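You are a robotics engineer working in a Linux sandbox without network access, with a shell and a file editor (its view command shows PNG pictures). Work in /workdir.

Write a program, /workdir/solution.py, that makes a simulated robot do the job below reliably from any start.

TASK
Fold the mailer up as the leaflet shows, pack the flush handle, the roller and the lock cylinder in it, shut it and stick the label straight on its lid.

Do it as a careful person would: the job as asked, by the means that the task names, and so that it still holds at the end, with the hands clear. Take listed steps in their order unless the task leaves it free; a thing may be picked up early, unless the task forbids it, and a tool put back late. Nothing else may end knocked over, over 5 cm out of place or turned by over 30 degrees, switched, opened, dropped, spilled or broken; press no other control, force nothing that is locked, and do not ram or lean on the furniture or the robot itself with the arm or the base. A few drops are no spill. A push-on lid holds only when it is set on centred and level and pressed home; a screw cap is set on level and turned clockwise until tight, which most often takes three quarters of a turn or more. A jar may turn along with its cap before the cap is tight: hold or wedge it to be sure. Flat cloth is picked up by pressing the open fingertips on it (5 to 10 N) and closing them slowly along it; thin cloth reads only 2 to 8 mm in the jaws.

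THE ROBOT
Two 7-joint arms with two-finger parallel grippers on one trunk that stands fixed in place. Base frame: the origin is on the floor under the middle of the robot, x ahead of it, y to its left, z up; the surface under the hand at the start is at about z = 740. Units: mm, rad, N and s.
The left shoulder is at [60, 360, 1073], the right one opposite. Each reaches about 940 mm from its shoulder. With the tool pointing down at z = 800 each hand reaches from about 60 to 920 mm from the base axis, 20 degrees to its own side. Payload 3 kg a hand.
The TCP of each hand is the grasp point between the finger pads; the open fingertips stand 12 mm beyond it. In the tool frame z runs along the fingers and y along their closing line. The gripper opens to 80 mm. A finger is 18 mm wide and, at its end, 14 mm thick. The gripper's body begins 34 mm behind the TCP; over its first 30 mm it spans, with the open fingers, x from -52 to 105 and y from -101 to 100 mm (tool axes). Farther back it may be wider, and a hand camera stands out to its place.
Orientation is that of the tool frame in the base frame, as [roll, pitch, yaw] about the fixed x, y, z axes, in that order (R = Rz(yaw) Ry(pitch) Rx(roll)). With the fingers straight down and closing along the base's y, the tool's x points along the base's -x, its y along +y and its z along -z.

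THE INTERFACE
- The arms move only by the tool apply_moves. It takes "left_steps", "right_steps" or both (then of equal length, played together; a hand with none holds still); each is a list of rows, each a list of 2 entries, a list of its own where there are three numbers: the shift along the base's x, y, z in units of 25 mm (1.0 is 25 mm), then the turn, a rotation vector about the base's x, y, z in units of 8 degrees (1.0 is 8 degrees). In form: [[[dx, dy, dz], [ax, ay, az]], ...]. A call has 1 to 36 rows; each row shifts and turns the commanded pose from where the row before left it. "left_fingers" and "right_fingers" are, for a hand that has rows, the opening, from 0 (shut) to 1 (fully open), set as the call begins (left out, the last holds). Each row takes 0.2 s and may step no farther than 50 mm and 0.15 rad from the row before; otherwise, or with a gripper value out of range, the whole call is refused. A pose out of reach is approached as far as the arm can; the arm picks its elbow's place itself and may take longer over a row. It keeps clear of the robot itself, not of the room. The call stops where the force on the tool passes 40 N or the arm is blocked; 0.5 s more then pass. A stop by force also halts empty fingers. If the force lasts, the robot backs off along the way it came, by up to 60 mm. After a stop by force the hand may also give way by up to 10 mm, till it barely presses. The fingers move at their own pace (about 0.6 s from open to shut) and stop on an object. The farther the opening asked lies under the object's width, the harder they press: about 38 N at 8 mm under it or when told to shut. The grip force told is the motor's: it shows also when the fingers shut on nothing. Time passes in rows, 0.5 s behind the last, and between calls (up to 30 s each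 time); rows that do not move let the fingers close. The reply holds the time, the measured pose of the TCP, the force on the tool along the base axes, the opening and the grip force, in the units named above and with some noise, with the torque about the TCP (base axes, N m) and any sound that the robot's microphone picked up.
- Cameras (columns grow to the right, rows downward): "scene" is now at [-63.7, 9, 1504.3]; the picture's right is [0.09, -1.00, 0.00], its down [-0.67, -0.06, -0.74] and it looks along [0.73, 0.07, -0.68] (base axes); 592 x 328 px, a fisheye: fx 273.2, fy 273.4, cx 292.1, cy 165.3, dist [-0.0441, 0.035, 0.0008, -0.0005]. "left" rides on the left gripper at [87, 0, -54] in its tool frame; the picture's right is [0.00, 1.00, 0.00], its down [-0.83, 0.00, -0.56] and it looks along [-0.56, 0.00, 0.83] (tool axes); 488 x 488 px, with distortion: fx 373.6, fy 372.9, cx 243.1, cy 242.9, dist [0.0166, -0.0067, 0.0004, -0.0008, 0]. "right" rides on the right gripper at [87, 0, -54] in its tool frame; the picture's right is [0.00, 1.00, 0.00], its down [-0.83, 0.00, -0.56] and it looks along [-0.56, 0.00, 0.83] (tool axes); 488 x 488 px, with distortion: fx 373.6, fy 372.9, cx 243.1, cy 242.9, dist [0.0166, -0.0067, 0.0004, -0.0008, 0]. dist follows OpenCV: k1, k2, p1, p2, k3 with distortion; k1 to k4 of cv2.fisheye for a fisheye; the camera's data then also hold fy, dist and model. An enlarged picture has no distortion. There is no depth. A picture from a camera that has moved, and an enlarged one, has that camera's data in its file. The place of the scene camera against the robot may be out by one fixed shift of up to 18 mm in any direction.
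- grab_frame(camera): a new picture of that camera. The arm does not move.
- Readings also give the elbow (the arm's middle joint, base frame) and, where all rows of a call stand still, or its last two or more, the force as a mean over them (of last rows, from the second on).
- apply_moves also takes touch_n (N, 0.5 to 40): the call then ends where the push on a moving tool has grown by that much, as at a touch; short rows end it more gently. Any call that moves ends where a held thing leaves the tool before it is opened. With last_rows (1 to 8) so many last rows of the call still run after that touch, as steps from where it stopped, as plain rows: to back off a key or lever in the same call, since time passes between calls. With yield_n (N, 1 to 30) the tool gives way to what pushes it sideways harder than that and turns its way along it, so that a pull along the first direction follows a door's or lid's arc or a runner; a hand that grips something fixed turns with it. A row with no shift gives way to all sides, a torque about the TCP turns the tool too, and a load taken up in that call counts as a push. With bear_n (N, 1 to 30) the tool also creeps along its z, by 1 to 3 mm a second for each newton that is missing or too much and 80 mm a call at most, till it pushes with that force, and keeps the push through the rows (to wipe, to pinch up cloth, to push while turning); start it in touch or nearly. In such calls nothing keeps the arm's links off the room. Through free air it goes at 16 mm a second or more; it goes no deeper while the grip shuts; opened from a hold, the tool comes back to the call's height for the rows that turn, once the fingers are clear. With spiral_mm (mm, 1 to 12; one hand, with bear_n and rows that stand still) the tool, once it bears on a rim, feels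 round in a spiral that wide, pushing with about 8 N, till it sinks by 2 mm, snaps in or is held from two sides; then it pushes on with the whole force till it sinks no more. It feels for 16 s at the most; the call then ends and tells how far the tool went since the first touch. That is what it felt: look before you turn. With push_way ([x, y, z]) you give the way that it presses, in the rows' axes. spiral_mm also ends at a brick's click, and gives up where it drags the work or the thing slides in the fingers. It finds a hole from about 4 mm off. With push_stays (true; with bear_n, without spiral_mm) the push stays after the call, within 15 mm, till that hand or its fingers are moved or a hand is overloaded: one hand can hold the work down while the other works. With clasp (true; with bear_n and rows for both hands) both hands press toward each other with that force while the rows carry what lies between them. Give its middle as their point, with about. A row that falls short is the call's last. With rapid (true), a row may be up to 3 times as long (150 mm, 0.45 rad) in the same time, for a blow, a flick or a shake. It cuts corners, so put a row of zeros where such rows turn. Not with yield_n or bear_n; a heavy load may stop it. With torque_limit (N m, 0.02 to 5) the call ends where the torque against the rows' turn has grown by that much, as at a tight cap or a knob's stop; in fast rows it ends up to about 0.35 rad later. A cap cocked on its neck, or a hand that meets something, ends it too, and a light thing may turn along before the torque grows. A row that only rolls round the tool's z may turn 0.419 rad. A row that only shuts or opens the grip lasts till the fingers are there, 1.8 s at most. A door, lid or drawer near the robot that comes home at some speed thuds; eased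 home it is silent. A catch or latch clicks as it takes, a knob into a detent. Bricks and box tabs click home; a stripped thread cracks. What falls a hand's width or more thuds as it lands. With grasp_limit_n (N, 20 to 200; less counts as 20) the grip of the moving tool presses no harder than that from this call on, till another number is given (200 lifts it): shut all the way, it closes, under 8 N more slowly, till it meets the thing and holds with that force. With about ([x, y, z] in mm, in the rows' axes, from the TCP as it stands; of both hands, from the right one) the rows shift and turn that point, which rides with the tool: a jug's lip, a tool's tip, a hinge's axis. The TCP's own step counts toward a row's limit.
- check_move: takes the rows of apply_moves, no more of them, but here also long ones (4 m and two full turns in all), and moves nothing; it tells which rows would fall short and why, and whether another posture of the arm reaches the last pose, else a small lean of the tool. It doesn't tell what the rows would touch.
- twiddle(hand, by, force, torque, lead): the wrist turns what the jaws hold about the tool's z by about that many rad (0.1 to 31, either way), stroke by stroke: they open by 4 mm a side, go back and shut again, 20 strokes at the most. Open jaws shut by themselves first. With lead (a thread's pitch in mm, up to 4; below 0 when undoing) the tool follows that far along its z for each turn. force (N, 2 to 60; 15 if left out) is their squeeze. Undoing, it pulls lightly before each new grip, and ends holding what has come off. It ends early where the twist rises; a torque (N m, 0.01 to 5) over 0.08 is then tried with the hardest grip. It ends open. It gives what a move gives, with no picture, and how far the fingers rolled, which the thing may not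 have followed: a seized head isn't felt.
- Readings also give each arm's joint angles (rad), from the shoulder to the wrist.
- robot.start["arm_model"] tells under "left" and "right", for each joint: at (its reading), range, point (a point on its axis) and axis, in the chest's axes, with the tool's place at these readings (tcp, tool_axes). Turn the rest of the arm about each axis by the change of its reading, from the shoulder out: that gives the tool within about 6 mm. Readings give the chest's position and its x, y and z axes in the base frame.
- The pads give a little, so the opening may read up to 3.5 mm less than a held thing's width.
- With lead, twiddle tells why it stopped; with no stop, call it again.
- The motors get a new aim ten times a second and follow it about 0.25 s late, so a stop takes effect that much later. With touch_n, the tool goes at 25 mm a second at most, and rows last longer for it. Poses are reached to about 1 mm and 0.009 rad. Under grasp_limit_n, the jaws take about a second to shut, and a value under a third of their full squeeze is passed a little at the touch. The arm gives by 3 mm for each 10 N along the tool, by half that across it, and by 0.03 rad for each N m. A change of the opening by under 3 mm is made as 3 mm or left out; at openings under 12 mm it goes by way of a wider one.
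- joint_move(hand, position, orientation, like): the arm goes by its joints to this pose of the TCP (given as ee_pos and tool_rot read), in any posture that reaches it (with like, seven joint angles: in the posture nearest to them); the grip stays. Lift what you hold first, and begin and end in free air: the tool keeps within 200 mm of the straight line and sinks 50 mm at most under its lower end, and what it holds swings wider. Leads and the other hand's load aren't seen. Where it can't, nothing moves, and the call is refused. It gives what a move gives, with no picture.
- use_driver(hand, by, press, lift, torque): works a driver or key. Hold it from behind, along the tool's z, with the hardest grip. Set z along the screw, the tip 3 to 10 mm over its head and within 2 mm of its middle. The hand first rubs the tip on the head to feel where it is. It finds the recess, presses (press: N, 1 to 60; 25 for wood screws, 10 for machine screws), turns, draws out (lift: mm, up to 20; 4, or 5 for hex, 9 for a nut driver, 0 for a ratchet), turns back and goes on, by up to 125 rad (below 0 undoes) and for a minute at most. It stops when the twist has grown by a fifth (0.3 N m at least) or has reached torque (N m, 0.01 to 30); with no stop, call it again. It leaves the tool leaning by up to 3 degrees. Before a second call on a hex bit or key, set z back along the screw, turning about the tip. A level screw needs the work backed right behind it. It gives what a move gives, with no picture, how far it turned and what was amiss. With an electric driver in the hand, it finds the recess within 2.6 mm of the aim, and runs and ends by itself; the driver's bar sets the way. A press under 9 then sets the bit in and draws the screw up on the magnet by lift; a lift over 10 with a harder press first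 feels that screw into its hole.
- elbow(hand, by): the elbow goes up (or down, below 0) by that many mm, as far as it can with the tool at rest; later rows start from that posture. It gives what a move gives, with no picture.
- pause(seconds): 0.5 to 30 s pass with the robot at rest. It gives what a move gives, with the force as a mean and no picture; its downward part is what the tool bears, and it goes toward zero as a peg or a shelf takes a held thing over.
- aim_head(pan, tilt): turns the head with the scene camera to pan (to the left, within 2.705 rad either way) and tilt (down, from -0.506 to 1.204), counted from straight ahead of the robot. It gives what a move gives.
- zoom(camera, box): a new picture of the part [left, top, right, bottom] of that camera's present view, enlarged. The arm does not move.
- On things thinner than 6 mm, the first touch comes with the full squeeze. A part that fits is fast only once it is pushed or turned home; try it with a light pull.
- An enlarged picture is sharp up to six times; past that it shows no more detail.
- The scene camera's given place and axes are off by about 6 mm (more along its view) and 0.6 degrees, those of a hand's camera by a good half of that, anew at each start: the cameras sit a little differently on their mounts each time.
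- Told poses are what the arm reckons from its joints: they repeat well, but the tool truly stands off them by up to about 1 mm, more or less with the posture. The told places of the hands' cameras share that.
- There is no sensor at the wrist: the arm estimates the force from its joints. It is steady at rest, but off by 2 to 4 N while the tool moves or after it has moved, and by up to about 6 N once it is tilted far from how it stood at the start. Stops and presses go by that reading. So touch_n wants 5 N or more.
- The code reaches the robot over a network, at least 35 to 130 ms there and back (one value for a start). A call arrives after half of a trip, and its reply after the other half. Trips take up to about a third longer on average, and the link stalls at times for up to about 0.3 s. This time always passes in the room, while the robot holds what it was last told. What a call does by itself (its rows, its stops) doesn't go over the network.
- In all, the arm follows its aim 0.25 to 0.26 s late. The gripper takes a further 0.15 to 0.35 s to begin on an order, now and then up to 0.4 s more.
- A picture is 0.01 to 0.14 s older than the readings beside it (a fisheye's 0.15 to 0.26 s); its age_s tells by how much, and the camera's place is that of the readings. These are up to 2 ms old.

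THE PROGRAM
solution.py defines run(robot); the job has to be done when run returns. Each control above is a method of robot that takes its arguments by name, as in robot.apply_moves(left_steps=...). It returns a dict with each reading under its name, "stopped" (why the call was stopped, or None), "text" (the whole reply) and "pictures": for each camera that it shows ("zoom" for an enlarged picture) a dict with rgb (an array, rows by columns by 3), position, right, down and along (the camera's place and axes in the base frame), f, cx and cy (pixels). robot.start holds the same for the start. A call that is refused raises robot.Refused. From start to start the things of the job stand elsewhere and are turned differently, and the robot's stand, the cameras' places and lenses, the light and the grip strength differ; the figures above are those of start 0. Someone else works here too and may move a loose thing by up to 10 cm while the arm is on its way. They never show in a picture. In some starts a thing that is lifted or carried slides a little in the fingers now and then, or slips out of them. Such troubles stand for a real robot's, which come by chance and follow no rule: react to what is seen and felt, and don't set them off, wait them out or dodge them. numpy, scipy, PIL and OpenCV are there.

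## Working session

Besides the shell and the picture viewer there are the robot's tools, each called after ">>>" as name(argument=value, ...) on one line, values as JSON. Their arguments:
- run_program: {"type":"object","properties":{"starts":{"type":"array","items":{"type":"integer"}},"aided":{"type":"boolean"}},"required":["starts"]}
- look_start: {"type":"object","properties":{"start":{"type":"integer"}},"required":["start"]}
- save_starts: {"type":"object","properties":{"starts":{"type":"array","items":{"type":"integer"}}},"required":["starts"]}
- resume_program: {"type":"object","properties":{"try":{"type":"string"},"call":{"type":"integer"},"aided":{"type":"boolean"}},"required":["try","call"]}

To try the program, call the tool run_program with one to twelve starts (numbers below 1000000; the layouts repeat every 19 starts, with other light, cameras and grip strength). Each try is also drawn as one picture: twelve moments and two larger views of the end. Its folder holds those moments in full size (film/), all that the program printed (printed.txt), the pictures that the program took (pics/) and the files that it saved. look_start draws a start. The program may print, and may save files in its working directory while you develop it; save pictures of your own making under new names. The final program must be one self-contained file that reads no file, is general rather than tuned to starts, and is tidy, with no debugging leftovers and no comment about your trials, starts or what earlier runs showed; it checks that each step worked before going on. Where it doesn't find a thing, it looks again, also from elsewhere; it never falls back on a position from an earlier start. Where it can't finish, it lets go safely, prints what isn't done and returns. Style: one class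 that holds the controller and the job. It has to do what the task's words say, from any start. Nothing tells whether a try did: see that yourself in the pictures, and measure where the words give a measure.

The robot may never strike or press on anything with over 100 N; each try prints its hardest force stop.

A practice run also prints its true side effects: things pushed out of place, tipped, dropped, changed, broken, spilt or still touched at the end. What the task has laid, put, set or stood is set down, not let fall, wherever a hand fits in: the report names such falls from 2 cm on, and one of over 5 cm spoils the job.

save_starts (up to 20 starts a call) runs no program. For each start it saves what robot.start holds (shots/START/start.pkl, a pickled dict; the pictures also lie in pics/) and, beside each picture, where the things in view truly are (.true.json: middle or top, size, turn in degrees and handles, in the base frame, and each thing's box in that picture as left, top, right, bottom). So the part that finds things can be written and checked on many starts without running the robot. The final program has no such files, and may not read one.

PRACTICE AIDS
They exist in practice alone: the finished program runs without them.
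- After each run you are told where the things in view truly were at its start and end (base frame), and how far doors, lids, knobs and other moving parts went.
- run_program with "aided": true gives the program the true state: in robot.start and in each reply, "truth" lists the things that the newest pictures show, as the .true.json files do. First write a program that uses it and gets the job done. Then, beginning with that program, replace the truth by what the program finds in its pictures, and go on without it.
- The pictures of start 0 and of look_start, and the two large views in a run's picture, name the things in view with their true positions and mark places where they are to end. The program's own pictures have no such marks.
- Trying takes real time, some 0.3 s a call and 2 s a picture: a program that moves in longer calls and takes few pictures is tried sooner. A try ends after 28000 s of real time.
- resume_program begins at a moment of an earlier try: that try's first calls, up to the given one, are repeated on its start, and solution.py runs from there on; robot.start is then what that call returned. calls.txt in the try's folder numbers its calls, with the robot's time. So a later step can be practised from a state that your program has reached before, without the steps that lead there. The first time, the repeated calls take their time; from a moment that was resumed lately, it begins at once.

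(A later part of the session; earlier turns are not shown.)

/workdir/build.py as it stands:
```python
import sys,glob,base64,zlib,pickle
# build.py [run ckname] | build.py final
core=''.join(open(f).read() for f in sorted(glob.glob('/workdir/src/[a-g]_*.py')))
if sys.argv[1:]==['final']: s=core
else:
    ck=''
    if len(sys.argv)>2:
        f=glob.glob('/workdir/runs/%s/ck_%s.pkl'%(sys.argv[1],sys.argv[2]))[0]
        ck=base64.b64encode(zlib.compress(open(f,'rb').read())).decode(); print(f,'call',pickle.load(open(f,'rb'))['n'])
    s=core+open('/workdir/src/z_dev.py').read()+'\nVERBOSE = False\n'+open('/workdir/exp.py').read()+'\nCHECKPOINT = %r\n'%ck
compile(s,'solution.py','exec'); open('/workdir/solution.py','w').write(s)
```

```bash
cd /workdir && echo > exp.py && python3 build.py && wc -l src/*.py solution.py && cat ms.sh && nproc
```

```text
   293 src/a_geom.py
   257 src/b_ctl.py
   270 src/c_see.py
   150 src/d_things.py
   357 src/e_open.py
   285 src/f_fold.py
   301 src/g_finish.py
   176 src/z_dev.py
  2094 solution.py
  4183 total
export OMP_NUM_THREADS=1 OPENBLAS_NUM_THREADS=1
echo $@ | tr ' ' '\n' | xargs -P2 -I{} sh -c 'python3 mock.py {} 2>&1 | tail -1 | sed "s/^/{}: /"'
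for k in $@; do echo "== $k $(grep edge /tmp/mock/$k/log.txt | head -1) $(grep '  hold' /tmp/mock/$k/log.txt) $(tail -1 /tmp/mock/$k/log.txt)"; grep cages /tmp/mock/$k/log.txt | head -4 | cut -c1-80;  grep " suit " /tmp/mock/$k/log.txt | sed 's/:[0-9]*//g; s/travel < //; s/approach < //; s/pinch < //' | awk '$4<0.45' | cut -c1-110; done
2
```

```bash
cd /workdir && cat src/a_geom.py src/b_ctl.py
```

```text
"""Fold a roll-end mailer with two arms, pack it, shut it and label it.

Lengths are in mm and angles in degrees. A pose is a pair (position, rotation) of a
hand's TCP. Unless said otherwise it is given in the mailer's frame: the origin lies on
the table under the middle of the mailer's base, x runs to its right, y toward its lid.
"""
import itertools
import re
from contextlib import suppress
from functools import partial

import cv2
import numpy as np
from scipy.optimize import minimize
from scipy.spatial.transform import Rotation

TABLE = 740.0
CARD = 3.0
HANDS = ('left', 'right')
SIDE = {'left': -1, 'right': 1}
OTHER = {'left': 'right', 'right': 'left'}


def vec(*values):
    return np.array(values, float)


def sin(angle):
    return np.sin(np.radians(angle))


def cos(angle):
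    return np.cos(np.radians(angle))


def wrap(angle, period=360):
    return (angle + period / 2) % period - period / 2


def turn(axis, angle):
    return Rotation.from_euler(axis, angle, degrees=True)


def axes(z, x):
    """The rotation whose z axis is z and whose x axis lies nearest to x."""
    z = np.array(z, float) / np.linalg.norm(z)
    x = np.array(x, float) - z * np.dot(x, z)
    x /= np.linalg.norm(x)
    return Rotation.from_matrix(np.stack([x, np.cross(z, x), z], 1))


def at(point, rot, spot=(0, 0, 12)):
    """The pose that brings a spot of the tool (its fingertips, if not given) to a point."""
    return np.array(point, float) - rot.apply(np.array(spot, float)), rot


def about(pose, centre, rot):
    centre = np.array(centre, float)
    return centre + rot.apply(pose[0] - centre), rot * pose[1]


def shifted(pose, dx=0.0, dy=0.0, dz=0.0):
    return pose[0] + vec(dx, dy, dz), pose[1]


def back(pose, distance):
    """The pose drawn back along the fingers."""
    return pose[0] - pose[1].apply([0, 0, distance]), pose[1]


def stride(start, end, step, spin):
    """How many steps of at most step mm and spin rad lead from one pose to another."""
    return int(np.ceil(max(1, np.linalg.norm(end[0] - start[0]) / step,
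                           (end[1] * start[1].inv()).magnitude() / spin)))


def between(start, end, count):
    """Evenly spaced poses after one pose, up to another."""
    twist = (end[1] * start[1].inv()).as_rotvec()
    return [(start[0] + (end[0] - start[0]) * share, Rotation.from_rotvec(twist * share) * start[1])
            for share in np.arange(1, count + 1) / count]


def listed(path):
    return path if isinstance(path, list) else [path]


def apart(place, other):
    """How far, at most, the mailer's corners are from where they would be at another place."""
    return np.linalg.norm(place[:2] - other[:2]) + 2 * abs(wrap(place[2] - other[2]))


def corners(low, high):
    return np.array(list(itertools.product(*zip(low, high))), float)


def lattice(low, high, spacing=25):
    """Points that cover a rectangle on the table."""
    xs, ys = (np.linspace(a, b, int((b - a) / spacing) + 2) for a, b in zip(low, high))
    return np.array([(x, y, 0) for x in xs for y in ys])


def mirrored(half):
    return half + [(-x, y) for x, y in reversed(half)]


def blank_panels():
    """name: (parent, a point of its crease, the axis that folds it up, its flat outline)"""
    panels = {
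        'base': (None, None, None, mirrored([(108.3, -56.5), (108.3, 56.5)])),
        'front': ('base', (0, -56.5), (-1, 0), mirrored([(104.8, -115.5), (104.8, -56.5)])),
        'back': ('base', (0, 56.5), (1, 0), mirrored([(104.8, 56.5), (104.8, 115.5)])),
        'lid': ('back', (0, 115.5), (1, 0), mirrored([(97, 115.5), (97, 225)])),
        'tuck': ('lid', (0, 225), (1, 0),
                 mirrored([(91.5, 225), (91, 256), (88, 267), (80, 274.5), (69, 277)])),
    }
    ear = [(104.8, 58.5), (156, 60), (156, 97), (131, 111), (104.8, 113.5)]
    sides = {
        'back ear': ('back', 104.8, ear),
        'front ear': ('front', 104.8, [(x, -y) for x, y in ear]),
        'outer': ('base', 108.3, [(108.3, -57.5), (167.3, -57.5), (167.3, 57.5), (108.3, 57.5)]),
        'top': ('outer', 167.3, [(167.3, -54), (174.2, -54), (174.2, 54), (167.3, 54)]),
        'inner': ('top', 174.2, [(174.2, -53.5), (230.5, -51.5), (230.5, 51.5), (174.2, 53.5)]),
        'wing': ('lid', 97, [(97, 117), (107, 120.5), (120.5, 130), (136, 147.5), (146, 165),
                             (146, 201.5), (97, 216)]),
    }
    for hand, s in SIDE.items():
        for name, (parent, crease, outline) in sides.items():
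            parent = parent if parent in panels else f'{hand} {parent}'
            panels[f'{hand} {name}'] = (parent, (s * crease, 0), (0, -s),
                                        [(s * x, y) for x, y in outline])
    return panels


def rim_of(panels, spacing=5.0):
    """Points along the rims of all panels: each one's panel, place, and way outward."""
    names, points, outs = [], [], []
    for name, (_, _, _, outline) in panels.items():
        outline = np.array(outline, float)
        for start, end in zip(outline, np.roll(outline, -1, 0)):
            length = np.linalg.norm(end - start)
            out = (end - start)[::-1] * (1, -1) / length
            count = max(1, int(length / spacing))
            names += [name] * count
            points += [start + (end - start) * (i + 0.5) / count for i in range(count)]
            outs += [out * np.sign(out @ (start - outline.mean(0)))] * count
    return np.array(names), np.array(points), np.array(outs)


def inside(outline, points, margin=0.0):
    """Whether points lie within a convex outline, by a margin."""
    outline = np.array(outline, float)
    inward = (np.roll(outline, -1, 0) - outline)[:, ::-1] * (1, -1)
    inward /= np.linalg.norm(inward, axis=1, keepdims=True)
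    inward *= np.sign(inward[0] @ (outline.mean(0) - outline[0]))
    return (points @ inward.T - (outline * inward).sum(1)).min(1) > margin


PANELS = blank_panels()
CREASES = [name for name in PANELS if name != 'base']
RIM_PANELS, RIM_POINTS, RIM_OUTS = rim_of(PANELS)
RIM_INDEX = np.array([list(PANELS).index(name) for name in RIM_PANELS])
CUT = ~np.any([inside(panel[3], RIM_POINTS + 0.5 * RIM_OUTS) for panel in PANELS.values()], 0)
BLANK = np.array([(x, y, 0) for panel in PANELS.values() for x, y in panel[3]])


def panel_frames(state):
    """Rotation matrix and shift that take each flat panel to its place in the base frame."""
    c, s = cos(state['yaw']), sin(state['yaw'])
    frames = {'base': (np.array([[c, -s, 0], [s, c, 0], [0, 0, 1]]),
                       vec(state['x'], state['y'], TABLE + CARD / 2))}
    for name in CREASES:
        parent, (px, py), (ax, ay), _ = PANELS[name]
        cross = np.array([[0, 0, ay], [0, 0, -ax], [-ay, ax, 0]], float)
        rot = np.eye(3) + sin(state[name]) * cross + (1 - cos(state[name])) * cross @ cross
        crease = vec(px, py, 0)
        parent_rot, parent_shift = frames[parent]
        frames[name] = parent_rot @ rot, parent_shift + parent_rot @ (crease - rot @ crease)
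    return frames


def panel_points(frames, name, points, face=0):
    """Points of a flat panel in the base frame; face is 1 inside, -1 outside, 0 between."""
    rot, shift = frames[name]
    return np.array(points, float) @ rot[:, :2].T + shift + rot[:, 2] * face * CARD / 2


def rim_points(frames, face=0, offsets=0.0):
    """All points of the panels' rims in the base frame, maybe offset within their panels."""
    rots, shifts = (np.array(values)[RIM_INDEX] for values in zip(*(frames[name] for name in PANELS)))
    flat = np.column_stack([RIM_POINTS + offsets, np.broadcast_to(face * CARD / 2, len(RIM_POINTS))])
    return np.einsum('nij,nj->ni', rots, flat) + shifts


def hand_boxes(opening):
    """Boxes (low corner, high corner) in the tool frame that hold a hand, fingers first."""
    boxes = []
    for s in (-1, 1):
        for thick, z0, z1 in ((14, -7, 12), (24, -34, -7)):
            y0, y1 = sorted((s * opening / 2, s * (opening / 2 + thick)))
            boxes.append(((-10, y0, z0), (10, y1, z1)))
    return boxes + [((-22, -101, -66), (22, 101, -34)), ((-32, -101, -100), (32, 101, -48)),
                    ((-52, -18, -86), (-28, 18, -42)), ((28, -15, -85), (112, 15, -42)),
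                    ((-50, -50, -230), (50, 50, -100))]


def project(camera, points):
    """Pixel and depth of points of the base frame."""
    local = (np.asarray(points, float) - camera['position']) @ camera['axes']
    depth = local[..., 2]
    a, b = (local[..., i] / np.maximum(depth, 1e-3) for i in (0, 1))
    square = a * a + b * b
    if camera.get('model') == 'fisheye':
        radius = np.sqrt(square) + 1e-12
        angle = np.arctan(radius)
        gain = angle * np.polyval([*camera['dist'][::-1], 1], angle ** 2) / radius
        a, b = a * gain, b * gain
    elif camera.get('dist') is not None:
        k1, k2, p1, p2, k3 = camera['dist']
        gain = np.polyval([k3, k2, k1, 1], np.minimum(square, 1.5))
        a, b = (a * gain + 2 * p1 * a * b + p2 * (square + 2 * a * a),
                b * gain + 2 * p2 * a * b + p1 * (square + 2 * b * b))
    return np.stack([camera['f'] * a + camera['cx'],
                     camera.get('fy', camera['f']) * b + camera['cy']], -1), depth


def homography(view):
    """The matrix that takes a direction to its pixel in a picture without distortion."""
    return np.array([[view['f'], 0, view['cx']], [0, view['f'], view['cy']], [0, 0, 1]]) @ view['axes'].T


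def sample(image, pixels, outside=0.0):
    """An image's values at an array (rows, columns, 2) of pixels."""
    pixels = np.clip(pixels, -1e4, 1e4).astype(np.float32)
    return cv2.remap(image, pixels[..., 0], pixels[..., 1], cv2.INTER_LINEAR,
                     borderValue=(outside,) * 4)


def fill(mask, pixels, convex=False):
    """Paint a polygon, or the hull of some pixels, into a mask."""
    pixels = np.round(np.clip(pixels, -1e4, 1e4) * 16).astype(np.int32)
    cv2.fillPoly(mask, [cv2.convexHull(pixels) if convex else pixels], 1, shift=4)


def chroma(rgb, blur=0.8):
    """Redness and yellowness, which shadows hardly change, and the log of the brightness."""
    log = np.log(cv2.GaussianBlur(rgb.astype(np.float32), (0, 0), blur) + 4)
    return np.stack([log[..., 0] - log[..., 1], log[..., 1] - log[..., 2], log[..., 1]], -1)


BALL = np.array([v / np.linalg.norm(v) for v in itertools.product((-1, 0, 1), repeat=3) if any(v)])
CARD_TINT = vec(0.12, 0.125)
CELL = 4.0
MAP = np.stack(np.meshgrid(np.arange(120, 960, CELL), np.arange(-760, 560, CELL), indexing='ij'), -1)
ANYWHERE = np.ones(MAP.shape[:2], bool)
ACROSS = axes([0, 0, -1], [0, -1, 0])
ALONG = {hand: axes([0, 0, -1], [s, 0, 0]) for hand, s in SIDE.items()}
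NEUTRAL = axes([0, 0, -1], [-1, 0, 0])
# joint angles of a parked arm: with the elbow up, out by 55, 75 and 35 degrees, in by 15 and 25
POSTURES = (vec(0, -0.2, 0, 2.6, 0, 0.8, 0), vec(-1.86, 0.95, 1.82, 2.52, -1.01, 1.2, 0.63),
            vec(-1.76, 1.28, 1.81, 2.5, -1.21, 1.48, 0.75), vec(-2.01, 0.63, 1.91, 2.56, -0.74, 0.97, 0.45),
            vec(2.24, 0.35, -2.33, 2.59, 0.34, 0.83, -0.35), vec(1.99, 0.48, -2.08, 2.57, 0.54, 0.89, -0.5))
ITEMS = {'flush handle': (110, 32, 17), 'roller': (82, 23, 17), 'lock cylinder': (60, 32, 14)}
# width in the jaws, whether it is taken by its length, how far from its middle
GRIPS = {'flush handle': (32, False, 20), 'roller': (23, False, 0), 'lock cylinder': (60, True, 0)}
# in the tray: the fingertips' place, the hand's turn, the opening that lets go, a last shift
BERTHS = {'flush handle': ((-53, 10, 27), turn('x', 13) * ALONG['left'], 38, 0),
          'roller': ((60, 0, 19), ACROSS, 34, 9),
          'lock cylinder': ((-20, -25, 19), ACROSS, 68, 0)}
# a flap's length, where along it it is pushed, how far it is bent, the jaws' opening,
# how far the hand tilts at the end and how far it leans from the start
FLAPS = {'inner': (55.8, 0, 172, 20, 0, 0), 'back ear': (51.2, 76, 143, 40, 15, 22)}
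CAMERA_PLACE, CAMERA_VIEW = vec(87, 0, -54), vec(-0.56, 0, 0.83)
HAND_HULL = np.concatenate([corners(*box) for box in hand_boxes(80)])
HAND_POINTS = np.concatenate([lattice((-32, -101), (32, 101)), lattice((-52, -18), (112, 18))])
BLANK_POINTS = np.array([(x, y, 0) for x, y in RIM_POINTS[::4]] + list(BLANK))
WORK_LANES = lattice((-305, -60), (305, 125))
SQUEEZE_LANES = np.concatenate([lattice((-365, -34), (365, 34)), lattice((-282, -112), (282, 54))])
PIVOT = vec(0, 40, 0)
FRONT_CREASE, BACK_CREASE, LID_CREASE = vec(0, -56.5, 1.5), vec(0, 56.5, 1.5), vec(0, 56.5, 60.5)
LABEL = (76, 90)
LABEL_HEIGHT = 75.0
# ways to hold the label: how far the hand is swung round to the right, and its camera's side
HOLDS = ((0, 1), (20, 1), (0, -1), (25, -1), (45, -1))


def item_extent(name):
    """Half the length and width that an item may take up, the roller's wheels included."""
    return vec(49, 20) if name == 'roller' else vec(*ITEMS[name][:2]) / 2


class Trouble(Exception):
    """A step did not go as it should."""
class MailerJob:
    """The controller and the job."""

    def __init__(self, robot):
        self.robot = robot
        self.reading = robot.start
        self.arms = robot.start['arm_model']
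        self.chest = vec(*robot.start['chest position'])
        self.aim = {hand: self.measured(hand) for hand in HANDS}
        self.state = {'x': 480.0, 'y': -50.0, 'yaw': -90.0, **dict.fromkeys(CREASES, 0.0),
                      **{(camera, i): 0.0 for camera in ('scene', *HANDS) for i in range(6)}}
        self.table_tint = {}
        self.table_light = {}
        self.items = {}
        self.overview = self.backdrop = self.label = self.work = None
        self.taken = None  # where the item in the left hand was picked up
        self.hold = None  # how the label lies in the right hand
        self.locked, self.fetched = set(), set()
        self.clicks = 0
        self.work_in(0, 0, -90)

    # ---- frames and readings

    def work_in(self, x, y, yaw):
        """Give poses in the frame of a thing that stands at this place on the table."""
        self.origin, self.heading = vec(x, y, TABLE), turn('z', yaw)

    def work_on_mailer(self):
        self.work_in(*self.mailer_place())

    def mailer_place(self):
        return vec(self.state['x'], self.state['y'], self.state['yaw'])

    def to_base(self, pose):
        return self.origin + self.heading.apply(pose[0]), self.heading * pose[1]

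    def to_work(self, pose):
        return self.heading.inv().apply(pose[0] - self.origin), self.heading.inv() * pose[1]

    def seen_from(self, place, pose):
        """Bring a pose from the frame of a thing at some place into the frame of the work."""
        return self.to_work((self.placed(pose[0], place), turn('z', place[2]) * pose[1]))

    def measured(self, hand):
        return (np.array(self.reading[hand + '_ee_pos'], float),
                Rotation.from_euler('xyz', self.reading[hand + '_tool_rot']))

    def now(self, hand):
        return self.to_work(self.aim[hand])

    def joints(self, hand):
        return vec(*self.reading[hand + '_joint angles'])

    def opening(self, hand):
        return self.reading[hand + '_opening']

    def grips(self, hand):
        return self.reading[hand + '_finger_force'] > 5 and self.opening(hand) > 0.8

    def take(self, reading):
        self.reading = reading
        self.clicks += sum(line.count('click') for line in reading['text'].splitlines() if 'heard' in line)

    def settle(self, *hands):
        """Take a hand's aim from where it is, after a stop or so that no error adds up."""
        for hand in hands:
            self.aim[hand] = self.measured(hand)

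    # ---- the arms' postures

    def arm_pose(self, hand, joints):
        """For some joint angles: the TCP's place and axes, its rates by joint, and the joints' places."""
        arm = self.arms[hand]
        rot, shift, points, ways = np.eye(3), np.zeros(3), [], []
        for point, axis, angle in zip(arm['point'], arm['axis'], joints - arm['at']):
            points.append(rot @ point + shift)
            ways.append(rot @ axis)
            swing = cv2.Rodrigues(ways[-1] * angle)[0]
            rot, shift = swing @ rot, swing @ (shift - points[-1]) + points[-1]
        tcp = rot @ arm['tcp'] + shift
        rates = np.hstack([np.cross(ways, tcp - points) / 300, ways]).T
        return tcp + self.chest, rot @ np.transpose(arm['tool_axes']), rates, points + self.chest

    def follow(self, hand, joints, poses):
        """Lead an arm's model through poses of the base frame by the least motion of its joints.

        Returns the last joint angles and the arm's ease, which is under 1 if it comes near a
        joint's end, a singular posture or the trunk.
        """
        low, high = np.transpose(self.arms[hand]['range'])
        ease = 1.0
        for position, rot in poses:
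            for _ in range(2):
                tcp, tool, rates, points = self.arm_pose(hand, joints)
                error = np.r_[(position - tcp) / 300, cv2.Rodrigues(rot.as_matrix() @ tool.T)[0].ravel()]
                joints = joints + rates.T @ np.linalg.solve(rates @ rates.T + 1e-3 * np.eye(6), error)
            ease = min(ease, np.minimum(joints - low, high - joints).min() / 0.12,
                       np.linalg.svd(rates, compute_uv=False)[-1] / 0.3, (-SIDE[hand] * points[3, 1] - 40) / 120)
        return joints, ease

    def eases(self, hand, path, posture=None):
        """An arm's least ease up to each pose of a path: as it stands, or once parked in a posture."""
        last, joints = self.now(hand), self.joints(hand)
        if posture is not None:
            last, joints = self.parking(hand), self.parked_joints(hand, posture)
        eases = []
        for pose in self.route(last, path[0]) + path[1:]:
            joints, ease = self.follow(hand, joints, map(self.to_base, between(last, pose, stride(last, pose, 70, 0.25))))
            last, eases = pose, eases + [ease]
        return np.minimum.accumulate(eases)[-len(path):]

    def ease(self, hand, path, posture=None):
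        return self.eases(hand, path, posture)[-1]

    def postures(self, hand, path):
        """Pairs of ease and posture (None for the present one) for a path, the best first."""
        ranks = [(self.ease(hand, path) + 0.05, None)]
        ranks += [(self.ease(hand, path, posture), posture) for posture in POSTURES]
        return sorted(ranks, key=lambda rank: -rank[0])

    def best_ease(self, hand, path, enough=0.6):
        best = -np.inf
        for posture in (None, *POSTURES):
            if best < enough:
                best = max(best, self.ease(hand, path, posture))
        return min(best, enough)

    def parking(self, hand):
        """A pose at the mailer's side, where a hand hides nothing."""
        out = max(400 - SIDE[hand] * self.state['y'], 400)
        return self.to_work((vec(480, -SIDE[hand] * out, TABLE + 240), NEUTRAL))

    def parked_joints(self, hand, posture):
        start = self.arm_pose(hand, posture)[0], NEUTRAL
        return self.follow(hand, posture, between(start, self.to_base(self.parking(hand)), 5))[0]

    def park_in(self, hand, posture):
        """From free air, take an arm by its joints to its parking place."""
        position, rot = self.to_base(self.parking(hand))
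        try:
            self.take(self.robot.joint_move(hand=hand, position=position.tolist(),
                                            orientation=rot.as_euler('xyz').tolist(),
                                            like=self.parked_joints(hand, posture).tolist()))
        except self.robot.Refused:
            pass
        self.settle(hand)

    # ---- moving

    def spread(self, paths, step, spin):
        """Both hands' paths in the base frame, equally long and cut into short steps."""
        paths = {hand: [self.to_base(pose) for pose in listed(path)] for hand, path in paths.items()}
        last, poses = dict(self.aim), {hand: [] for hand in HANDS}
        for i in range(max(map(len, paths.values()), default=1)):
            goal = {**last, **{hand: path[min(i, len(path) - 1)] for hand, path in paths.items()}}
            count = max(stride(last[hand], goal[hand], step, spin) for hand in HANDS)
            for hand in HANDS:
                poses[hand] += between(last[hand], goal[hand], count)
            last = goal
        return poses

    def rows(self, poses):
        """The rows that lead both hands from their aims through poses of the base frame."""
        return {hand + '_steps': [[((after[0] - before[0]) / 25).tolist(),
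                                   ((after[1] * before[1].inv()).as_rotvec(degrees=True) / 8).tolist()]
                                  for before, after in zip([self.aim[hand], *path], path)]
                for hand, path in poses.items()}

    def move(self, paths=None, jaws=None, step=45, spin=0.14, wait=0, strict=True, loose=False, **options):
        """Lead hands along paths (hand: a pose or a list of poses) with these jaw openings.

        wait adds still rows at the end. A move that is stopped or falls short raises
        Trouble, or returns False if it is not strict. In a loose move, card is meant to
        slide in the fingers, and that does not end it.
        """
        poses = self.spread(paths or {}, step, spin)
        fingers = {hand + '_fingers': width / 80 for hand, width in (jaws or {}).items()}
        for hand in HANDS:
            poses[hand] += poses[hand][-1:] * wait
        while poses['left']:
            part, done = {hand: poses[hand][:36] for hand in HANDS}, 36
            self.take(self.robot.apply_moves(**self.rows(part), **fingers, **options))
            self.aim = {hand: part[hand][-1] for hand in HANDS}
            slip = re.search(r'row (\d+).*left the tool', self.reading['stopped'] or '')
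            lag = max(np.linalg.norm(self.measured(hand)[0] - self.aim[hand][0]) for hand in HANDS)
            if slip and loose:
                self.settle(*HANDS)
                done = max(int(slip[1]) - 1, 1)
            elif self.reading['stopped'] or lag > 16 or 'out of reach' in self.reading['text']:
                self.settle(*HANDS)
                if strict:
                    raise Trouble(self.reading['stopped'] or 'a hand fell short of its way')
                return False
            poses, fingers = {hand: poses[hand][done:] for hand in HANDS}, {}
        return True

    def can_reach(self, paths):
        """Whether the robot itself finds no fault with going to and along some paths."""
        paths = {hand: self.route(self.now(hand), path[0]) + path[:0:-(len(path) // 16 + 1)][::-1]
                 for hand, path in paths.items()}
        reply = self.robot.check_move(**self.rows(self.spread(paths, 1e4, 1.5)))
        return not any(reply.get(hand + ' hand would fall short') for hand in HANDS)

    def route(self, start, goal, height=None):
        """Up, across with all of the hand over a height, and down; the wrist never winds up."""
        if height is None:
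            height = max(self.mailer_points()[:, 2].max() - TABLE, LABEL_HEIGHT) + 25
            height += 80 * (self.hold is not None)
        ends = [self.to_base(start), self.to_base(goal)]
        rolls, leans = [], []
        for _, rot in ends:
            _, _, z, w = (rot * NEUTRAL.inv()).as_quat()
            rolls.append(wrap(2 * np.degrees(np.arctan2(z, w))))
            leans.append((rot * NEUTRAL.inv() * turn('z', -rolls[-1])).as_rotvec())
        poses = []
        for share in np.linspace(0, 1, 5):
            position, roll, lean = (a + (b - a) * share for a, b in ([p for p, _ in ends], rolls, leans))
            rot = Rotation.from_rotvec(lean) * turn('z', roll) * NEUTRAL
            lack = TABLE + height - (position + rot.apply(HAND_HULL))[:, 2].min()
            poses.append(self.to_work(shifted((position, rot), dz=max(lack, 0))))
        return poses + [goal]

    def suit(self, hand, path):
        """Give an arm a posture in which it follows a path with ease; returns whether it can."""
        if self.ease(hand, path) > 0.95 and self.can_reach({hand: path}):
            return True
        first, *others = [posture for _, posture in self.postures(hand, path)]
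        for posture in (first, *others[:2], first):
            if posture is not None:
                self.park(hand)
                self.park_in(hand, posture)
            if self.can_reach({hand: path}):
                return True
        return False

    def travel(self, paths, jaws=None):
        """Take hands through free air to the first poses of their paths."""
        for hand, path in paths.items():
            self.suit(hand, listed(path))
        self.move({hand: self.route(self.now(hand), listed(path)[0]) for hand, path in paths.items()}, jaws)
        self.settle(*paths)

    def parked(self, hand):
        return stride(self.now(hand), self.parking(hand), 40, 0.1) == 1

    def park(self, *hands):
        routes = {hand: self.route(self.now(hand), self.parking(hand)) for hand in hands if not self.parked(hand)}
        if routes and not self.move(routes, strict=False):
            for hand in routes:
                if self.reading['stopped'] or self.now(hand)[0][2] < 110:
                    raise Trouble('a hand cannot get clear')
                self.park_in(hand, POSTURES[0])
        self.settle(*routes)

    def let_go(self, hand, opening=30, distance=70):
        self.move(jaws={hand: opening}, wait=2, loose=True)
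        self.move({hand: back(self.now(hand), distance)}, step=20, loose=True)
```

```bash
cd /workdir && cat src/c_see.py src/d_things.py
```

```text
    # ---- pictures

    def picture(self, camera, around=None):
        """A new picture of a camera; with around, one enlarged to hold these points."""
        if around is None:
            view = dict(self.robot.grab_frame(camera=camera)['pictures'][camera])
        else:
            pixels = project(self.corrected(self.overview), around)[0].reshape(-1, 2)
            height, width = self.overview['rgb'].shape[:2]
            low = np.clip(pixels.min(0), 0, (width - 40, height - 40))
            high = np.clip(pixels.max(0), low + 39, (width - 1, height - 1))
            reply = self.robot.zoom(camera=camera, box=[int(v) for v in (*low, *high)])
            view = dict(reply['pictures']['zoom'])
        return self.prepare(view, camera)

    def prepare(self, view, camera):
        view['camera'] = camera
        view['axes'] = np.stack([view['right'], view['down'], view['along']], 1).astype(float)
        view['position'] = np.array(view['position'], float)
        view['chroma'] = chroma(view['rgb'])
        view['hidden'] = self.robot_mask(view)
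        return view

    def corrected(self, view, state=None):
        """A picture's camera with the error of its mount taken out."""
        error = [(state or self.state)[view['camera'], i] for i in range(6)]
        twist = Rotation.from_rotvec(error[3:], degrees=True).as_matrix()
        return {**view, 'position': view['position'] + view['axes'] @ error[:3],
                'axes': view['axes'] @ twist}

    def robot_mask(self, view):
        """The pixels that the arms and hands may cover."""
        camera = self.corrected(view)
        parts = []
        for hand in HANDS:
            position, rot = self.measured(hand)
            boxes = hand_boxes(self.reading[hand + '_opening'])
            own = hand == view['camera']
            parts += [position + rot.apply(corners(vec(*low) - 2, vec(*high) + 2))
                      for low, high in (boxes[:4] if own else boxes)]
            if not own:
                _, _, rates, joints = self.arm_pose(hand, self.joints(hand))
                shoulder, upper, elbow, wrist = joints[[0, 2, 3, 5]]
                bend, forearm, flex = rates[3:, 3:6].T
                links = [(shoulder, upper, 75), (elbow - 60 * bend, elbow + 60 * bend, 68), (elbow, wrist, 66),
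                         (wrist + 340 * forearm, wrist, 68), (wrist + 78 * SIDE[hand] * flex, wrist + 200 * forearm, 62),
                         (wrist, position - rot.apply([0, 0, 207]), 60),
                         (*position - rot.apply([[0, 0, 240], [0, 0, 130]]), 56)]
                parts += [np.concatenate([start + BALL * radius, end + BALL * radius]) for start, end, radius in links]
        mask = np.zeros(view['rgb'].shape[:2], np.uint8)
        for part in parts:
            pixels, depth = project(camera, part)
            if depth.min() > 10:
                fill(mask, pixels, convex=True)
        return mask > 0

    def cardness(self, view):
        """1 where a picture has the colour of card, 0 for the table's, else not a number."""
        if 'card' not in view:
            tint = view['chroma'][..., :2] - self.table_tint[view['camera']]
            level = (tint @ CARD_TINT / (CARD_TINT @ CARD_TINT)).astype(np.float32)
            vivid = cv2.morphologyEx(np.uint8(level > 2.8), cv2.MORPH_OPEN, np.ones((5, 5)))
            unknown = view['hidden'] | (cv2.dilate(vivid, np.ones((7, 7))) > 0)
            view['card'] = np.where(unknown, np.nan, np.clip(level, 0, 1)).astype(np.float32)
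        return view['card']

    def from_above(self, view, image, grid, height=0.0, outside=0.0):
        """An image as it falls on the points (rows, columns, 2) of a level plane."""
        points = np.dstack([grid, np.full(grid.shape[:2], TABLE + height)])
        pixels, depth = project(self.corrected(view), points)
        pixels[depth < 10] = -10
        return sample(image, pixels, outside)

    def learn_tint(self, view):
        """Take the table's colour in this camera from the two commonest colours on it."""
        colours = self.from_above(view, view['chroma'], MAP, outside=np.nan)
        seen = self.from_above(view, np.uint8(~view['hidden']), MAP) > 0
        colours = colours[seen & np.isfinite(colours).all(-1)]
        bins = np.arange(-0.3, 0.6, 0.01)
        counts = cv2.GaussianBlur(np.histogram2d(*colours[:, :2].T, [bins, bins])[0], (0, 0), 1.2)
        both = counts * np.roll(counts, -np.round(CARD_TINT / 0.01).astype(int), (0, 1))
        tint = bins[list(np.unravel_index(both.argmax(), both.shape))] + 0.005
        table = colours[np.linalg.norm(colours[:, :2] - tint, axis=1) < 0.03]
        self.table_tint[view['camera']] = np.median(table[:, :2], 0)
        self.table_light[view['camera']] = np.median(table[:, 2])

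    # ---- the mailer in pictures

    def mailer_points(self):
        frames = panel_frames(self.state)
        return np.concatenate([panel_points(frames, name, panel[3]) for name, panel in PANELS.items()])

    @staticmethod
    def silhouette(camera, frames):
        mask = np.zeros(camera['rgb'].shape[:2], np.uint8)
        for name, panel in PANELS.items():
            faces = [panel_points(frames, name, panel[3], face) for face in (-1, 1)]
            pixels, depth = project(camera, np.concatenate(faces))
            if depth.min() > 10:
                fill(mask, pixels, convex=True)
        return mask

    def learn_backdrop(self, view):
        """Note what looks like card or its cuts, but isn't, in an enlarged picture of the head's."""
        mailer = cv2.dilate(self.silhouette(self.corrected(view), panel_frames(self.state)), np.ones((15, 15)))
        lookalike = ((self.cardness(view) > 0.5) | (self.darkness(view) > 0.2)) & (mailer == 0)
        self.backdrop = cv2.dilate(np.uint8(lookalike), np.ones((3, 3))), homography(view)

    def mailer_picture(self, margin=35):
        view = self.picture('scene', self.mailer_points()[:, None] + corners((-margin, -margin, 0), (margin, margin, 0)))
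        if self.backdrop:
            mask, to_pixels = self.backdrop
            view['hidden'] |= cv2.warpPerspective(mask, homography(view) @ np.linalg.inv(to_pixels),
                                                  view['hidden'].shape[::-1]) > 0
        return view

    def search_mailer(self, view, yaws):
        """Find the mailer anywhere on the table; returns whether it was found."""
        card = np.nan_to_num(2 * self.from_above(view, self.cardness(view), MAP, outside=np.nan) - 1)
        half = 100
        card = np.pad(card, half).astype(np.float32)
        eye = self.corrected(view)['position']
        best = (-np.inf, None, None)
        for yaw in yaws:
            frames = panel_frames({**self.state, 'yaw': yaw})
            shape = np.zeros((2 * half + 1,) * 2, np.uint8)
            for name, panel in PANELS.items():
                points = panel_points(frames, name, panel[3]) - eye
                points = eye + points * (TABLE - eye[2]) / points[:, 2:]
                fill(shape, (points[:, 1::-1] - (self.state['y'], self.state['x'])) / CELL + half)
            rim = cv2.dilate(shape, np.ones((7, 7))) - shape
            template = (shape.astype(np.float32) - rim) / float(shape.sum() + rim.sum())
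            _, score, _, (column, row) = cv2.minMaxLoc(cv2.matchTemplate(card, template, cv2.TM_CCORR))
            if score > best[0]:
                best = (score, MAP[row, column], yaw)
        if best[0] > 0.3:
            self.state.update(x=float(best[1][0]), y=float(best[1][1]), yaw=wrap(best[2]))
        return best[0] > 0.5

    def darkness(self, view):
        """How much each pixel lies on a thin dark line, as the card's flutes are where cut."""
        if 'dark' not in view:
            dip = cv2.morphologyEx(view['chroma'][..., 2], cv2.MORPH_BLACKHAT, np.ones((9, 9)))
            dip = cv2.GaussianBlur(np.clip((dip - 0.08) / 0.4, 0, 1), (0, 0), 1)
            view['dark'] = np.where(view['hidden'], np.nan, dip).astype(np.float32)
        return view['dark']

    @staticmethod
    def flutes_in_sight(eye, frames):
        """Which rim points lie on cuts across the flutes that face the eye, unhidden by any panel."""
        points = rim_points(frames)
        rays = eye - points
        facing = ((rim_points(frames, 0, RIM_OUTS) - points) * rays).sum(1) / np.linalg.norm(rays, axis=1)
        rows = np.flatnonzero(CUT & (np.abs(RIM_OUTS[:, 1]) > 0.6) & (facing > 0.4))
        for name, (rot, shift) in frames.items():
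            start, ray = (points[rows] - shift) @ rot, rays[rows] @ rot
            share = -start[:, 2] / (ray[:, 2] + 1e-9)
            hit = (start + share[:, None] * ray)[:, :2]
            rows = rows[~((share > 0.004) & inside(PANELS[name][3], hit, -2))]
        return rows

    def match_edges(self, view, state, reach, skip):
        """Pair points of the mailer's silhouette and of its dark cuts with such edges near them."""
        camera, frames = self.corrected(view, state), panel_frames(state)
        (inner, depth), (outer, _), (ahead, _) = (
            project(camera, rim_points(frames, *values)) for values in ((1,), (-1,), (1, RIM_OUTS[:, ::-1] * (1, -1))))
        across = (ahead - inner)[:, ::-1] * (1, -1)
        across /= np.linalg.norm(across, axis=1, keepdims=True) + 1e-9
        rows, normal = np.tile(np.arange(len(inner)), 2), np.concatenate([across, -across])
        face = np.where(((inner - outer)[rows] * normal).sum(1) > 0, 1, -1)
        pixel = np.where(face[:, None] > 0, inner[rows], outer[rows])
        beyond = sample(self.silhouette(camera, frames), pixel[:, None] + normal[:, None] * vec(2.5, 4.5)[:, None], 1)
        cuts = self.flutes_in_sight(camera['position'], frames) if view['camera'] == 'scene' else rows[:0]
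        keep = (beyond.max(1) == 0) & (depth[rows] > 30)
        rows, normal, face, pixel = (np.concatenate([values[keep], more]) for values, more in (
            (rows, cuts), (normal, across[cuts]), (face, 0 * cuts), (pixel, (inner + outer)[cuts] / 2)))
        if not len(rows):
            return None
        scale = camera['f'] / depth[rows]
        span = int(np.ceil(reach * np.median(scale))) + 1
        offsets = np.arange(-span, span + 1.0)
        line = pixel[:, None] + normal[:, None] * offsets[:, None]
        fall = sum(weight * sign * sample(self.cardness(view), line - normal[:, None] * sign * k, np.nan)
                   for k, weight in ((1, 0.4), (2, 0.4), (3, 0.2)) for sign in (1, -1))
        along = normal[:, None, ::-1] * (1, -1) * scale[:, None, None]
        dark = sum(sample(self.darkness(view), line + along * k, np.nan) for k in (-2.5, 0, 2.5)) / 2
        strength = np.where(face[:, None] == 0, dark, fall)
        strength[np.isin(RIM_PANELS[rows], list(skip))] = np.nan
        seen = np.isfinite(strength[:, span])
        strength = np.nan_to_num(strength)
        peak = np.clip((strength * (1 - 0.3 * (offsets / span) ** 2)).argmax(1), 1, 2 * span - 1)
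        low, top, high = (strength[np.arange(len(peak)), peak + k] for k in (-1, 0, 1))
        found = (top > 0.4) & (top >= np.maximum(low, high)) & (np.minimum(low, high) > 0)
        shift = offsets[peak] + 0.5 * (high - low) / np.maximum(2 * top - low - high, 1e-3)
        return {'view': view, 'rows': rows[found], 'face': face[found], 'seen': seen.sum(),
                'normal': normal[found] / scale[found, None], 'pixel': (pixel + normal * shift[:, None])[found]}

    def edge_errors(self, matches, state):
        """How far, in mm, each matched point lies off its edge."""
        frames, errors = panel_frames(state), []
        middle = rim_points(frames)
        inward = rim_points(frames, 1) - middle
        for match in matches:
            points = middle[match['rows']] + inward[match['rows']] * match['face'][:, None]
            pixels = project(self.corrected(match['view'], state), points)[0]
            errors.append(((pixels - match['pixel']) * match['normal']).sum(1))
        return np.concatenate(errors)

    def fit(self, views, doubt, reaches, skip=()):
        """Fit the values named in doubt (name: likely error) to the edges in some pictures.

        The panels in skip don't count. Returns the share of the edges in sight that were met.
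        """
        keys, spread = list(doubt), np.array(list(doubt.values()), float)
        state, change = dict(self.state), np.zeros(len(keys))

        def changed(by):
            return {**self.state, **{k: self.state[k] + v for k, v in zip(keys, by * spread)}}

        for reach in reaches:
            matches = [m for m in (self.match_edges(view, state, reach, skip) for view in views) if m]
            if sum(len(m['rows']) for m in matches) < 10:
                return 0.0
            errors = self.edge_errors(matches, state)
            slopes = np.stack([(self.edge_errors(matches, changed(change + step)) - errors) / 0.01
                               for step in 0.01 * np.eye(len(keys))], 1)
            step = np.zeros(len(keys))
            for width in np.geomspace(reach, reach / 4, 6):
                weights = 0.5 / (1 + ((errors + slopes @ step) / width) ** 2) ** 2
                information = slopes.T @ (slopes * weights[:, None]) + np.eye(len(keys))
                step = -np.linalg.solve(information, slopes.T @ (weights * errors) + change)
            change = change + step
            state = changed(change)
        self.state = state
        return (np.abs(errors + slopes @ step) < 1.8).sum() / max(sum(m['seen'] for m in matches), 1)

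    def agreement(self, view, state):
        """How well a picture bears out a state, as an area in square mm."""
        camera, frames = self.corrected(view), panel_frames(state)
        pixels, depth = project(camera, rim_points(frames))
        card = np.nansum(2 * self.cardness(view)[self.silhouette(camera, frames) > 0] - 1)
        pixels = pixels[self.flutes_in_sight(camera['position'], frames)]
        pixels = pixels[np.unique(pixels // 4, axis=0, return_index=True)[1]]
        dark = np.nansum(np.minimum(sample(self.darkness(view), pixels[None], np.nan), 0.5) - 0.25) if len(pixels) else 0
        return card * (depth.mean() / camera['f']) ** 2 + 120 * dark

    def scan(self, views, name):
        """Try all angles of a crease, and take another if the pictures clearly ask for it."""
        now = self.state[name]
        least, most = {'lid': (-99, 93), 'right front ear': (-75, 110)}.get(name, (-3, 110))
        angles = [now, *np.arange(least, most, 3.0)]
        self.state[name] = max(angles, key=lambda angle: -abs(angle - now) - 60 * (angle != now) + sum(
            self.agreement(view, {**self.state, name: angle}) for view in views))

    def measure(self, views, changed=()):
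        """Fit the mailer to some pictures; the creases named as changed may stand at any angle.

        Returns the share of the edges in sight that were met.
        """
        place = {'x': 5, 'y': 5, 'yaw': 2}
        moved = set(changed)
        for name in CREASES:
            if PANELS[name][0] in moved:
                moved.add(name)
        self.fit(views, place, (10, 5), moved)
        for name in changed:
            self.scan(views, name)
        creases = {name: 6 if name in changed else 3 for name in CREASES if name not in self.locked}
        return self.fit(views, {**place, **creases}, (6, 3, 2))

    # ---- the other things in pictures

    def looks_like(self, view, name):
        """How much each pixel has the colour of an item or of the label, from 0 to 1."""
        red, yellow = np.moveaxis(view['chroma'][..., :2] - self.table_tint[view['camera']], -1, 0)
        light = view['chroma'][..., 2] - self.table_light[view['camera']]

        def over(values, level, softness=0.1):
            return np.clip(0.5 + (values - level) / (2 * softness), 0, 1)

        if name == 'roller':
            match = over(red, 0.34) * over(yellow, 0.3)
        elif name == 'lock cylinder':
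            match = over(yellow, 0.36) * over(-red, -0.36)
        elif name == 'flush handle':
            grey = over(-yellow, 0.08, 0.03) * over(-light, 0.0)
            match = np.maximum(over(-light, 0.65, 0.25) * over(-yellow, -0.25), grey)
            match = np.maximum(match, over(red, 0.5) * over(-yellow, -0.3))
        elif name == 'header':
            match = over(-yellow, 0.5, 0.15)
        else:
            match = np.maximum(over(-yellow, 0.5, 0.15), over(light, 0.18))
        return match.astype(np.float32)

    @staticmethod
    def placed(points, place):
        """Points of a thing's own frame in the base frame, for its place (x, y, yaw)."""
        return turn('z', place[2]).apply(points) + (place[0], place[1], TABLE)

    def search_patch(self, view, image, patches, height, allowed):
        """The best place for a pattern of level rectangles (x0, y0, x1, y1, weight) in an image."""
        image = np.where(view['hidden'], 0, 2 * image - 1).astype(np.float32)
        half = 24
        plan = np.pad(self.from_above(view, cv2.GaussianBlur(image, (0, 0), 1), MAP, height), half)
        best = (-np.inf, None)
        for yaw in range(0, 360, 6):
            template = np.zeros((2 * half + 1,) * 2, np.float32)
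            for x0, y0, x1, y1, weight in patches:
                points = turn('z', yaw).apply([(x0, y0, 0), (x1, y0, 0), (x1, y1, 0), (x0, y1, 0)])
                area = np.zeros(template.shape, np.uint8)
                fill(area, points[:, 1::-1] / CELL + half)
                template[area > 0] = weight
            scores = cv2.matchTemplate(plan, template / np.abs(template).sum(), cv2.TM_CCORR)
            _, score, _, (column, row) = cv2.minMaxLoc(scores, np.uint8(allowed))
            if score > best[0]:
                best = (score, vec(*MAP[row, column], yaw))
        return best

    def fit_outline(self, view, image, shape, guess, spread):
        """Fit the outline of shape(values), a convex set of points, to a bright patch.

        Returns the values and the contrast along the outline, which is 1 at best.
        """
        camera = self.corrected(view)
        image = np.where(view['hidden'], np.nan, image).astype(np.float32)
        scale = camera['f'] / max(project(camera, shape(guess))[1].mean(), 30)

        def contrast(values, width):
            hull = cv2.convexHull(project(camera, shape(values))[0].astype(np.float32))[:, 0]
            sides = np.roll(hull, -1, 0) - hull
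            lengths = np.linalg.norm(sides, axis=1)
            inward = sides[:, ::-1] * (-1, 1) / (lengths[:, None] + 1e-9)
            points = hull[:, None] + sides[:, None] * np.linspace(0.03, 0.97, 20)[:, None]
            steps = [sample(image, points + inward[:, None] * depth, np.nan)
                     - sample(image, points - inward[:, None] * depth, np.nan)
                     for depth in width * vec(0.25, 0.6, 1)]
            return np.nan_to_num(np.mean(steps, 0)).mean(1) @ lengths / lengths.sum()

        values = np.array(guess, float)
        for width, share in ((max(6 * scale, 4), 1), (max(2 * scale, 2.5), 0.3)):
            simplex = np.vstack([values, values + np.diag(spread) * share])
            result = minimize(lambda v: -contrast(v, width), values, method='Nelder-Mead',
                              options={'initial_simplex': simplex, 'xatol': 0.05, 'fatol': 1e-3})
            values = result.x
        return values, -result.fun

    def find_item(self, view, name, allowed, floor=0.0):
        """The place (x, y, yaw) of an item in a picture, or None."""
        length, width, height = ITEMS[name]
        image = self.looks_like(view, name)
        size = int(view['f'] / np.linalg.norm(view['position'] - (*self.items.get(name, (480, 0))[:2], TABLE)) * 11)
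        image = cv2.morphologyEx(image, cv2.MORPH_CLOSE, cv2.getStructuringElement(cv2.MORPH_ELLIPSE, (size | 1,) * 2))
        x, y = length / 2, width / 2
        patches = [(-x - 16, -y - 16, x + 16, y + 16, -1), (-x - 4, -y - 4, x + 4, y + 4, 0), (-x, -y, x, y, 2)]
        score, guess = self.search_patch(view, image, patches, floor + height / 2, allowed)
        if score < 0.45:
            return None
        box = corners((-x, -y, floor), (x, y, floor + height))
        place, contrast = self.fit_outline(view, image, lambda v: self.placed(box, v), guess, (3, 3, 4))
        return place if contrast > 0.3 else None

    def find_label(self, view, height, allowed=ANYWHERE):
        """The place of the label where it lies level at a height, or None."""
        x, y = LABEL[0] / 2, LABEL[1] / 2
        paper = cv2.morphologyEx(self.looks_like(view, 'label'), cv2.MORPH_CLOSE, np.ones((7, 7)))
        header = self.looks_like(view, 'header')
        score, guess = self.search_patch(
            view, paper, [(-x - 12, -y - 12, x + 12, y + 12, -2), (-x, -y, x, y, 1)], height, allowed)
        if score < 0.45:
            return None
        strip = np.array([[(u, y - 7, height) for u in np.linspace(-30, 30, 13)]])
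        camera = self.corrected(view)
        guess = max((guess + (0, 0, half) for half in (0, 180)),
                    key=lambda v: sample(header, project(camera, self.placed(strip[0], v))[0][None]).mean())
        sheet = corners((-x, -y, height), (x, y, height))
        place, contrast = self.fit_outline(view, paper, lambda v: self.placed(sheet, v), guess, (3, 3, 4))
        return place if contrast > 0.4 else None

    def map_table(self, view):
        """Find the table's near edge, and how far each spot is from things that must stay."""
        red, yellow, light = np.moveaxis(self.from_above(view, view['chroma'], MAP, outside=np.nan), -1, 0)
        rows, columns = MAP[:, 0, 0], MAP[0, :, 1]
        profile = np.nanmedian(np.nan_to_num(light[:, np.abs(columns - self.state['y']) < 450]), 1)
        rise = np.roll(profile, -3) - np.roll(profile, 1)
        rise[(rows < rows[4]) | (rows > self.state['x'])] = 0
        strong = np.flatnonzero(rise > min(0.2, 0.5 * rise.max()))
        self.edge = rows[strong[-1]] + CELL
        tint = np.dstack([red, yellow]) - self.table_tint['scene']
        level = np.clip(tint @ CARD_TINT / (CARD_TINT @ CARD_TINT), 0, 1.3)
        odd = np.linalg.norm(tint - level[..., None] * CARD_TINT, axis=-1)
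        free = np.uint8((odd < 0.05) & (np.abs(light - self.table_light['scene'] + 0.1) < 0.5))
        for name, place in self.items.items():
            x, y = ITEMS[name][0] / 2 + 25, ITEMS[name][1] / 2 + 25
            self.paint(free, self.placed(corners((-x, -y, 0), (x, y, 0)), place))
        self.paint(free, self.placed(BLANK * 1.03, [self.state[k] for k in ('x', 'y', 'yaw')]))
        free = cv2.morphologyEx(free, cv2.MORPH_CLOSE, np.ones((2, 2)))
        free[rows < self.edge + 12] = 0
        free = cv2.morphologyEx(free, cv2.MORPH_OPEN, np.ones((5, 5)))
        labels = cv2.connectedComponents(free, connectivity=4)[1]
        self.table = labels == np.bincount(labels[free > 0]).argmax()
        clear = np.uint8(self.table | (rows < self.edge + 24)[:, None])
        seam = np.flatnonzero(self.table.sum(0) > 40)[-1]
        wider = clear.copy()
        wider[:, seam - 4:seam + 9] = 1
        self.room, self.head_room = (
            CELL * (cv2.distanceTransform(area, cv2.DIST_L2, 5) - cv2.distanceTransform(1 - area, cv2.DIST_L2, 5))
            for area in (clear, wider))

    @staticmethod
    def cells(points):
        return (np.asarray(points)[..., 1::-1] - MAP[0, 0, ::-1]) / CELL

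    def paint(self, mask, points):
        """Paint the hull of some points of the base frame into a mask of the table."""
        fill(mask, self.cells(points), convex=True)

    def least(self, field, points):
        """The least value that a map of the table has at some points."""
        return float(sample(field, self.cells(points).reshape(1, -1, 2)).min())
```

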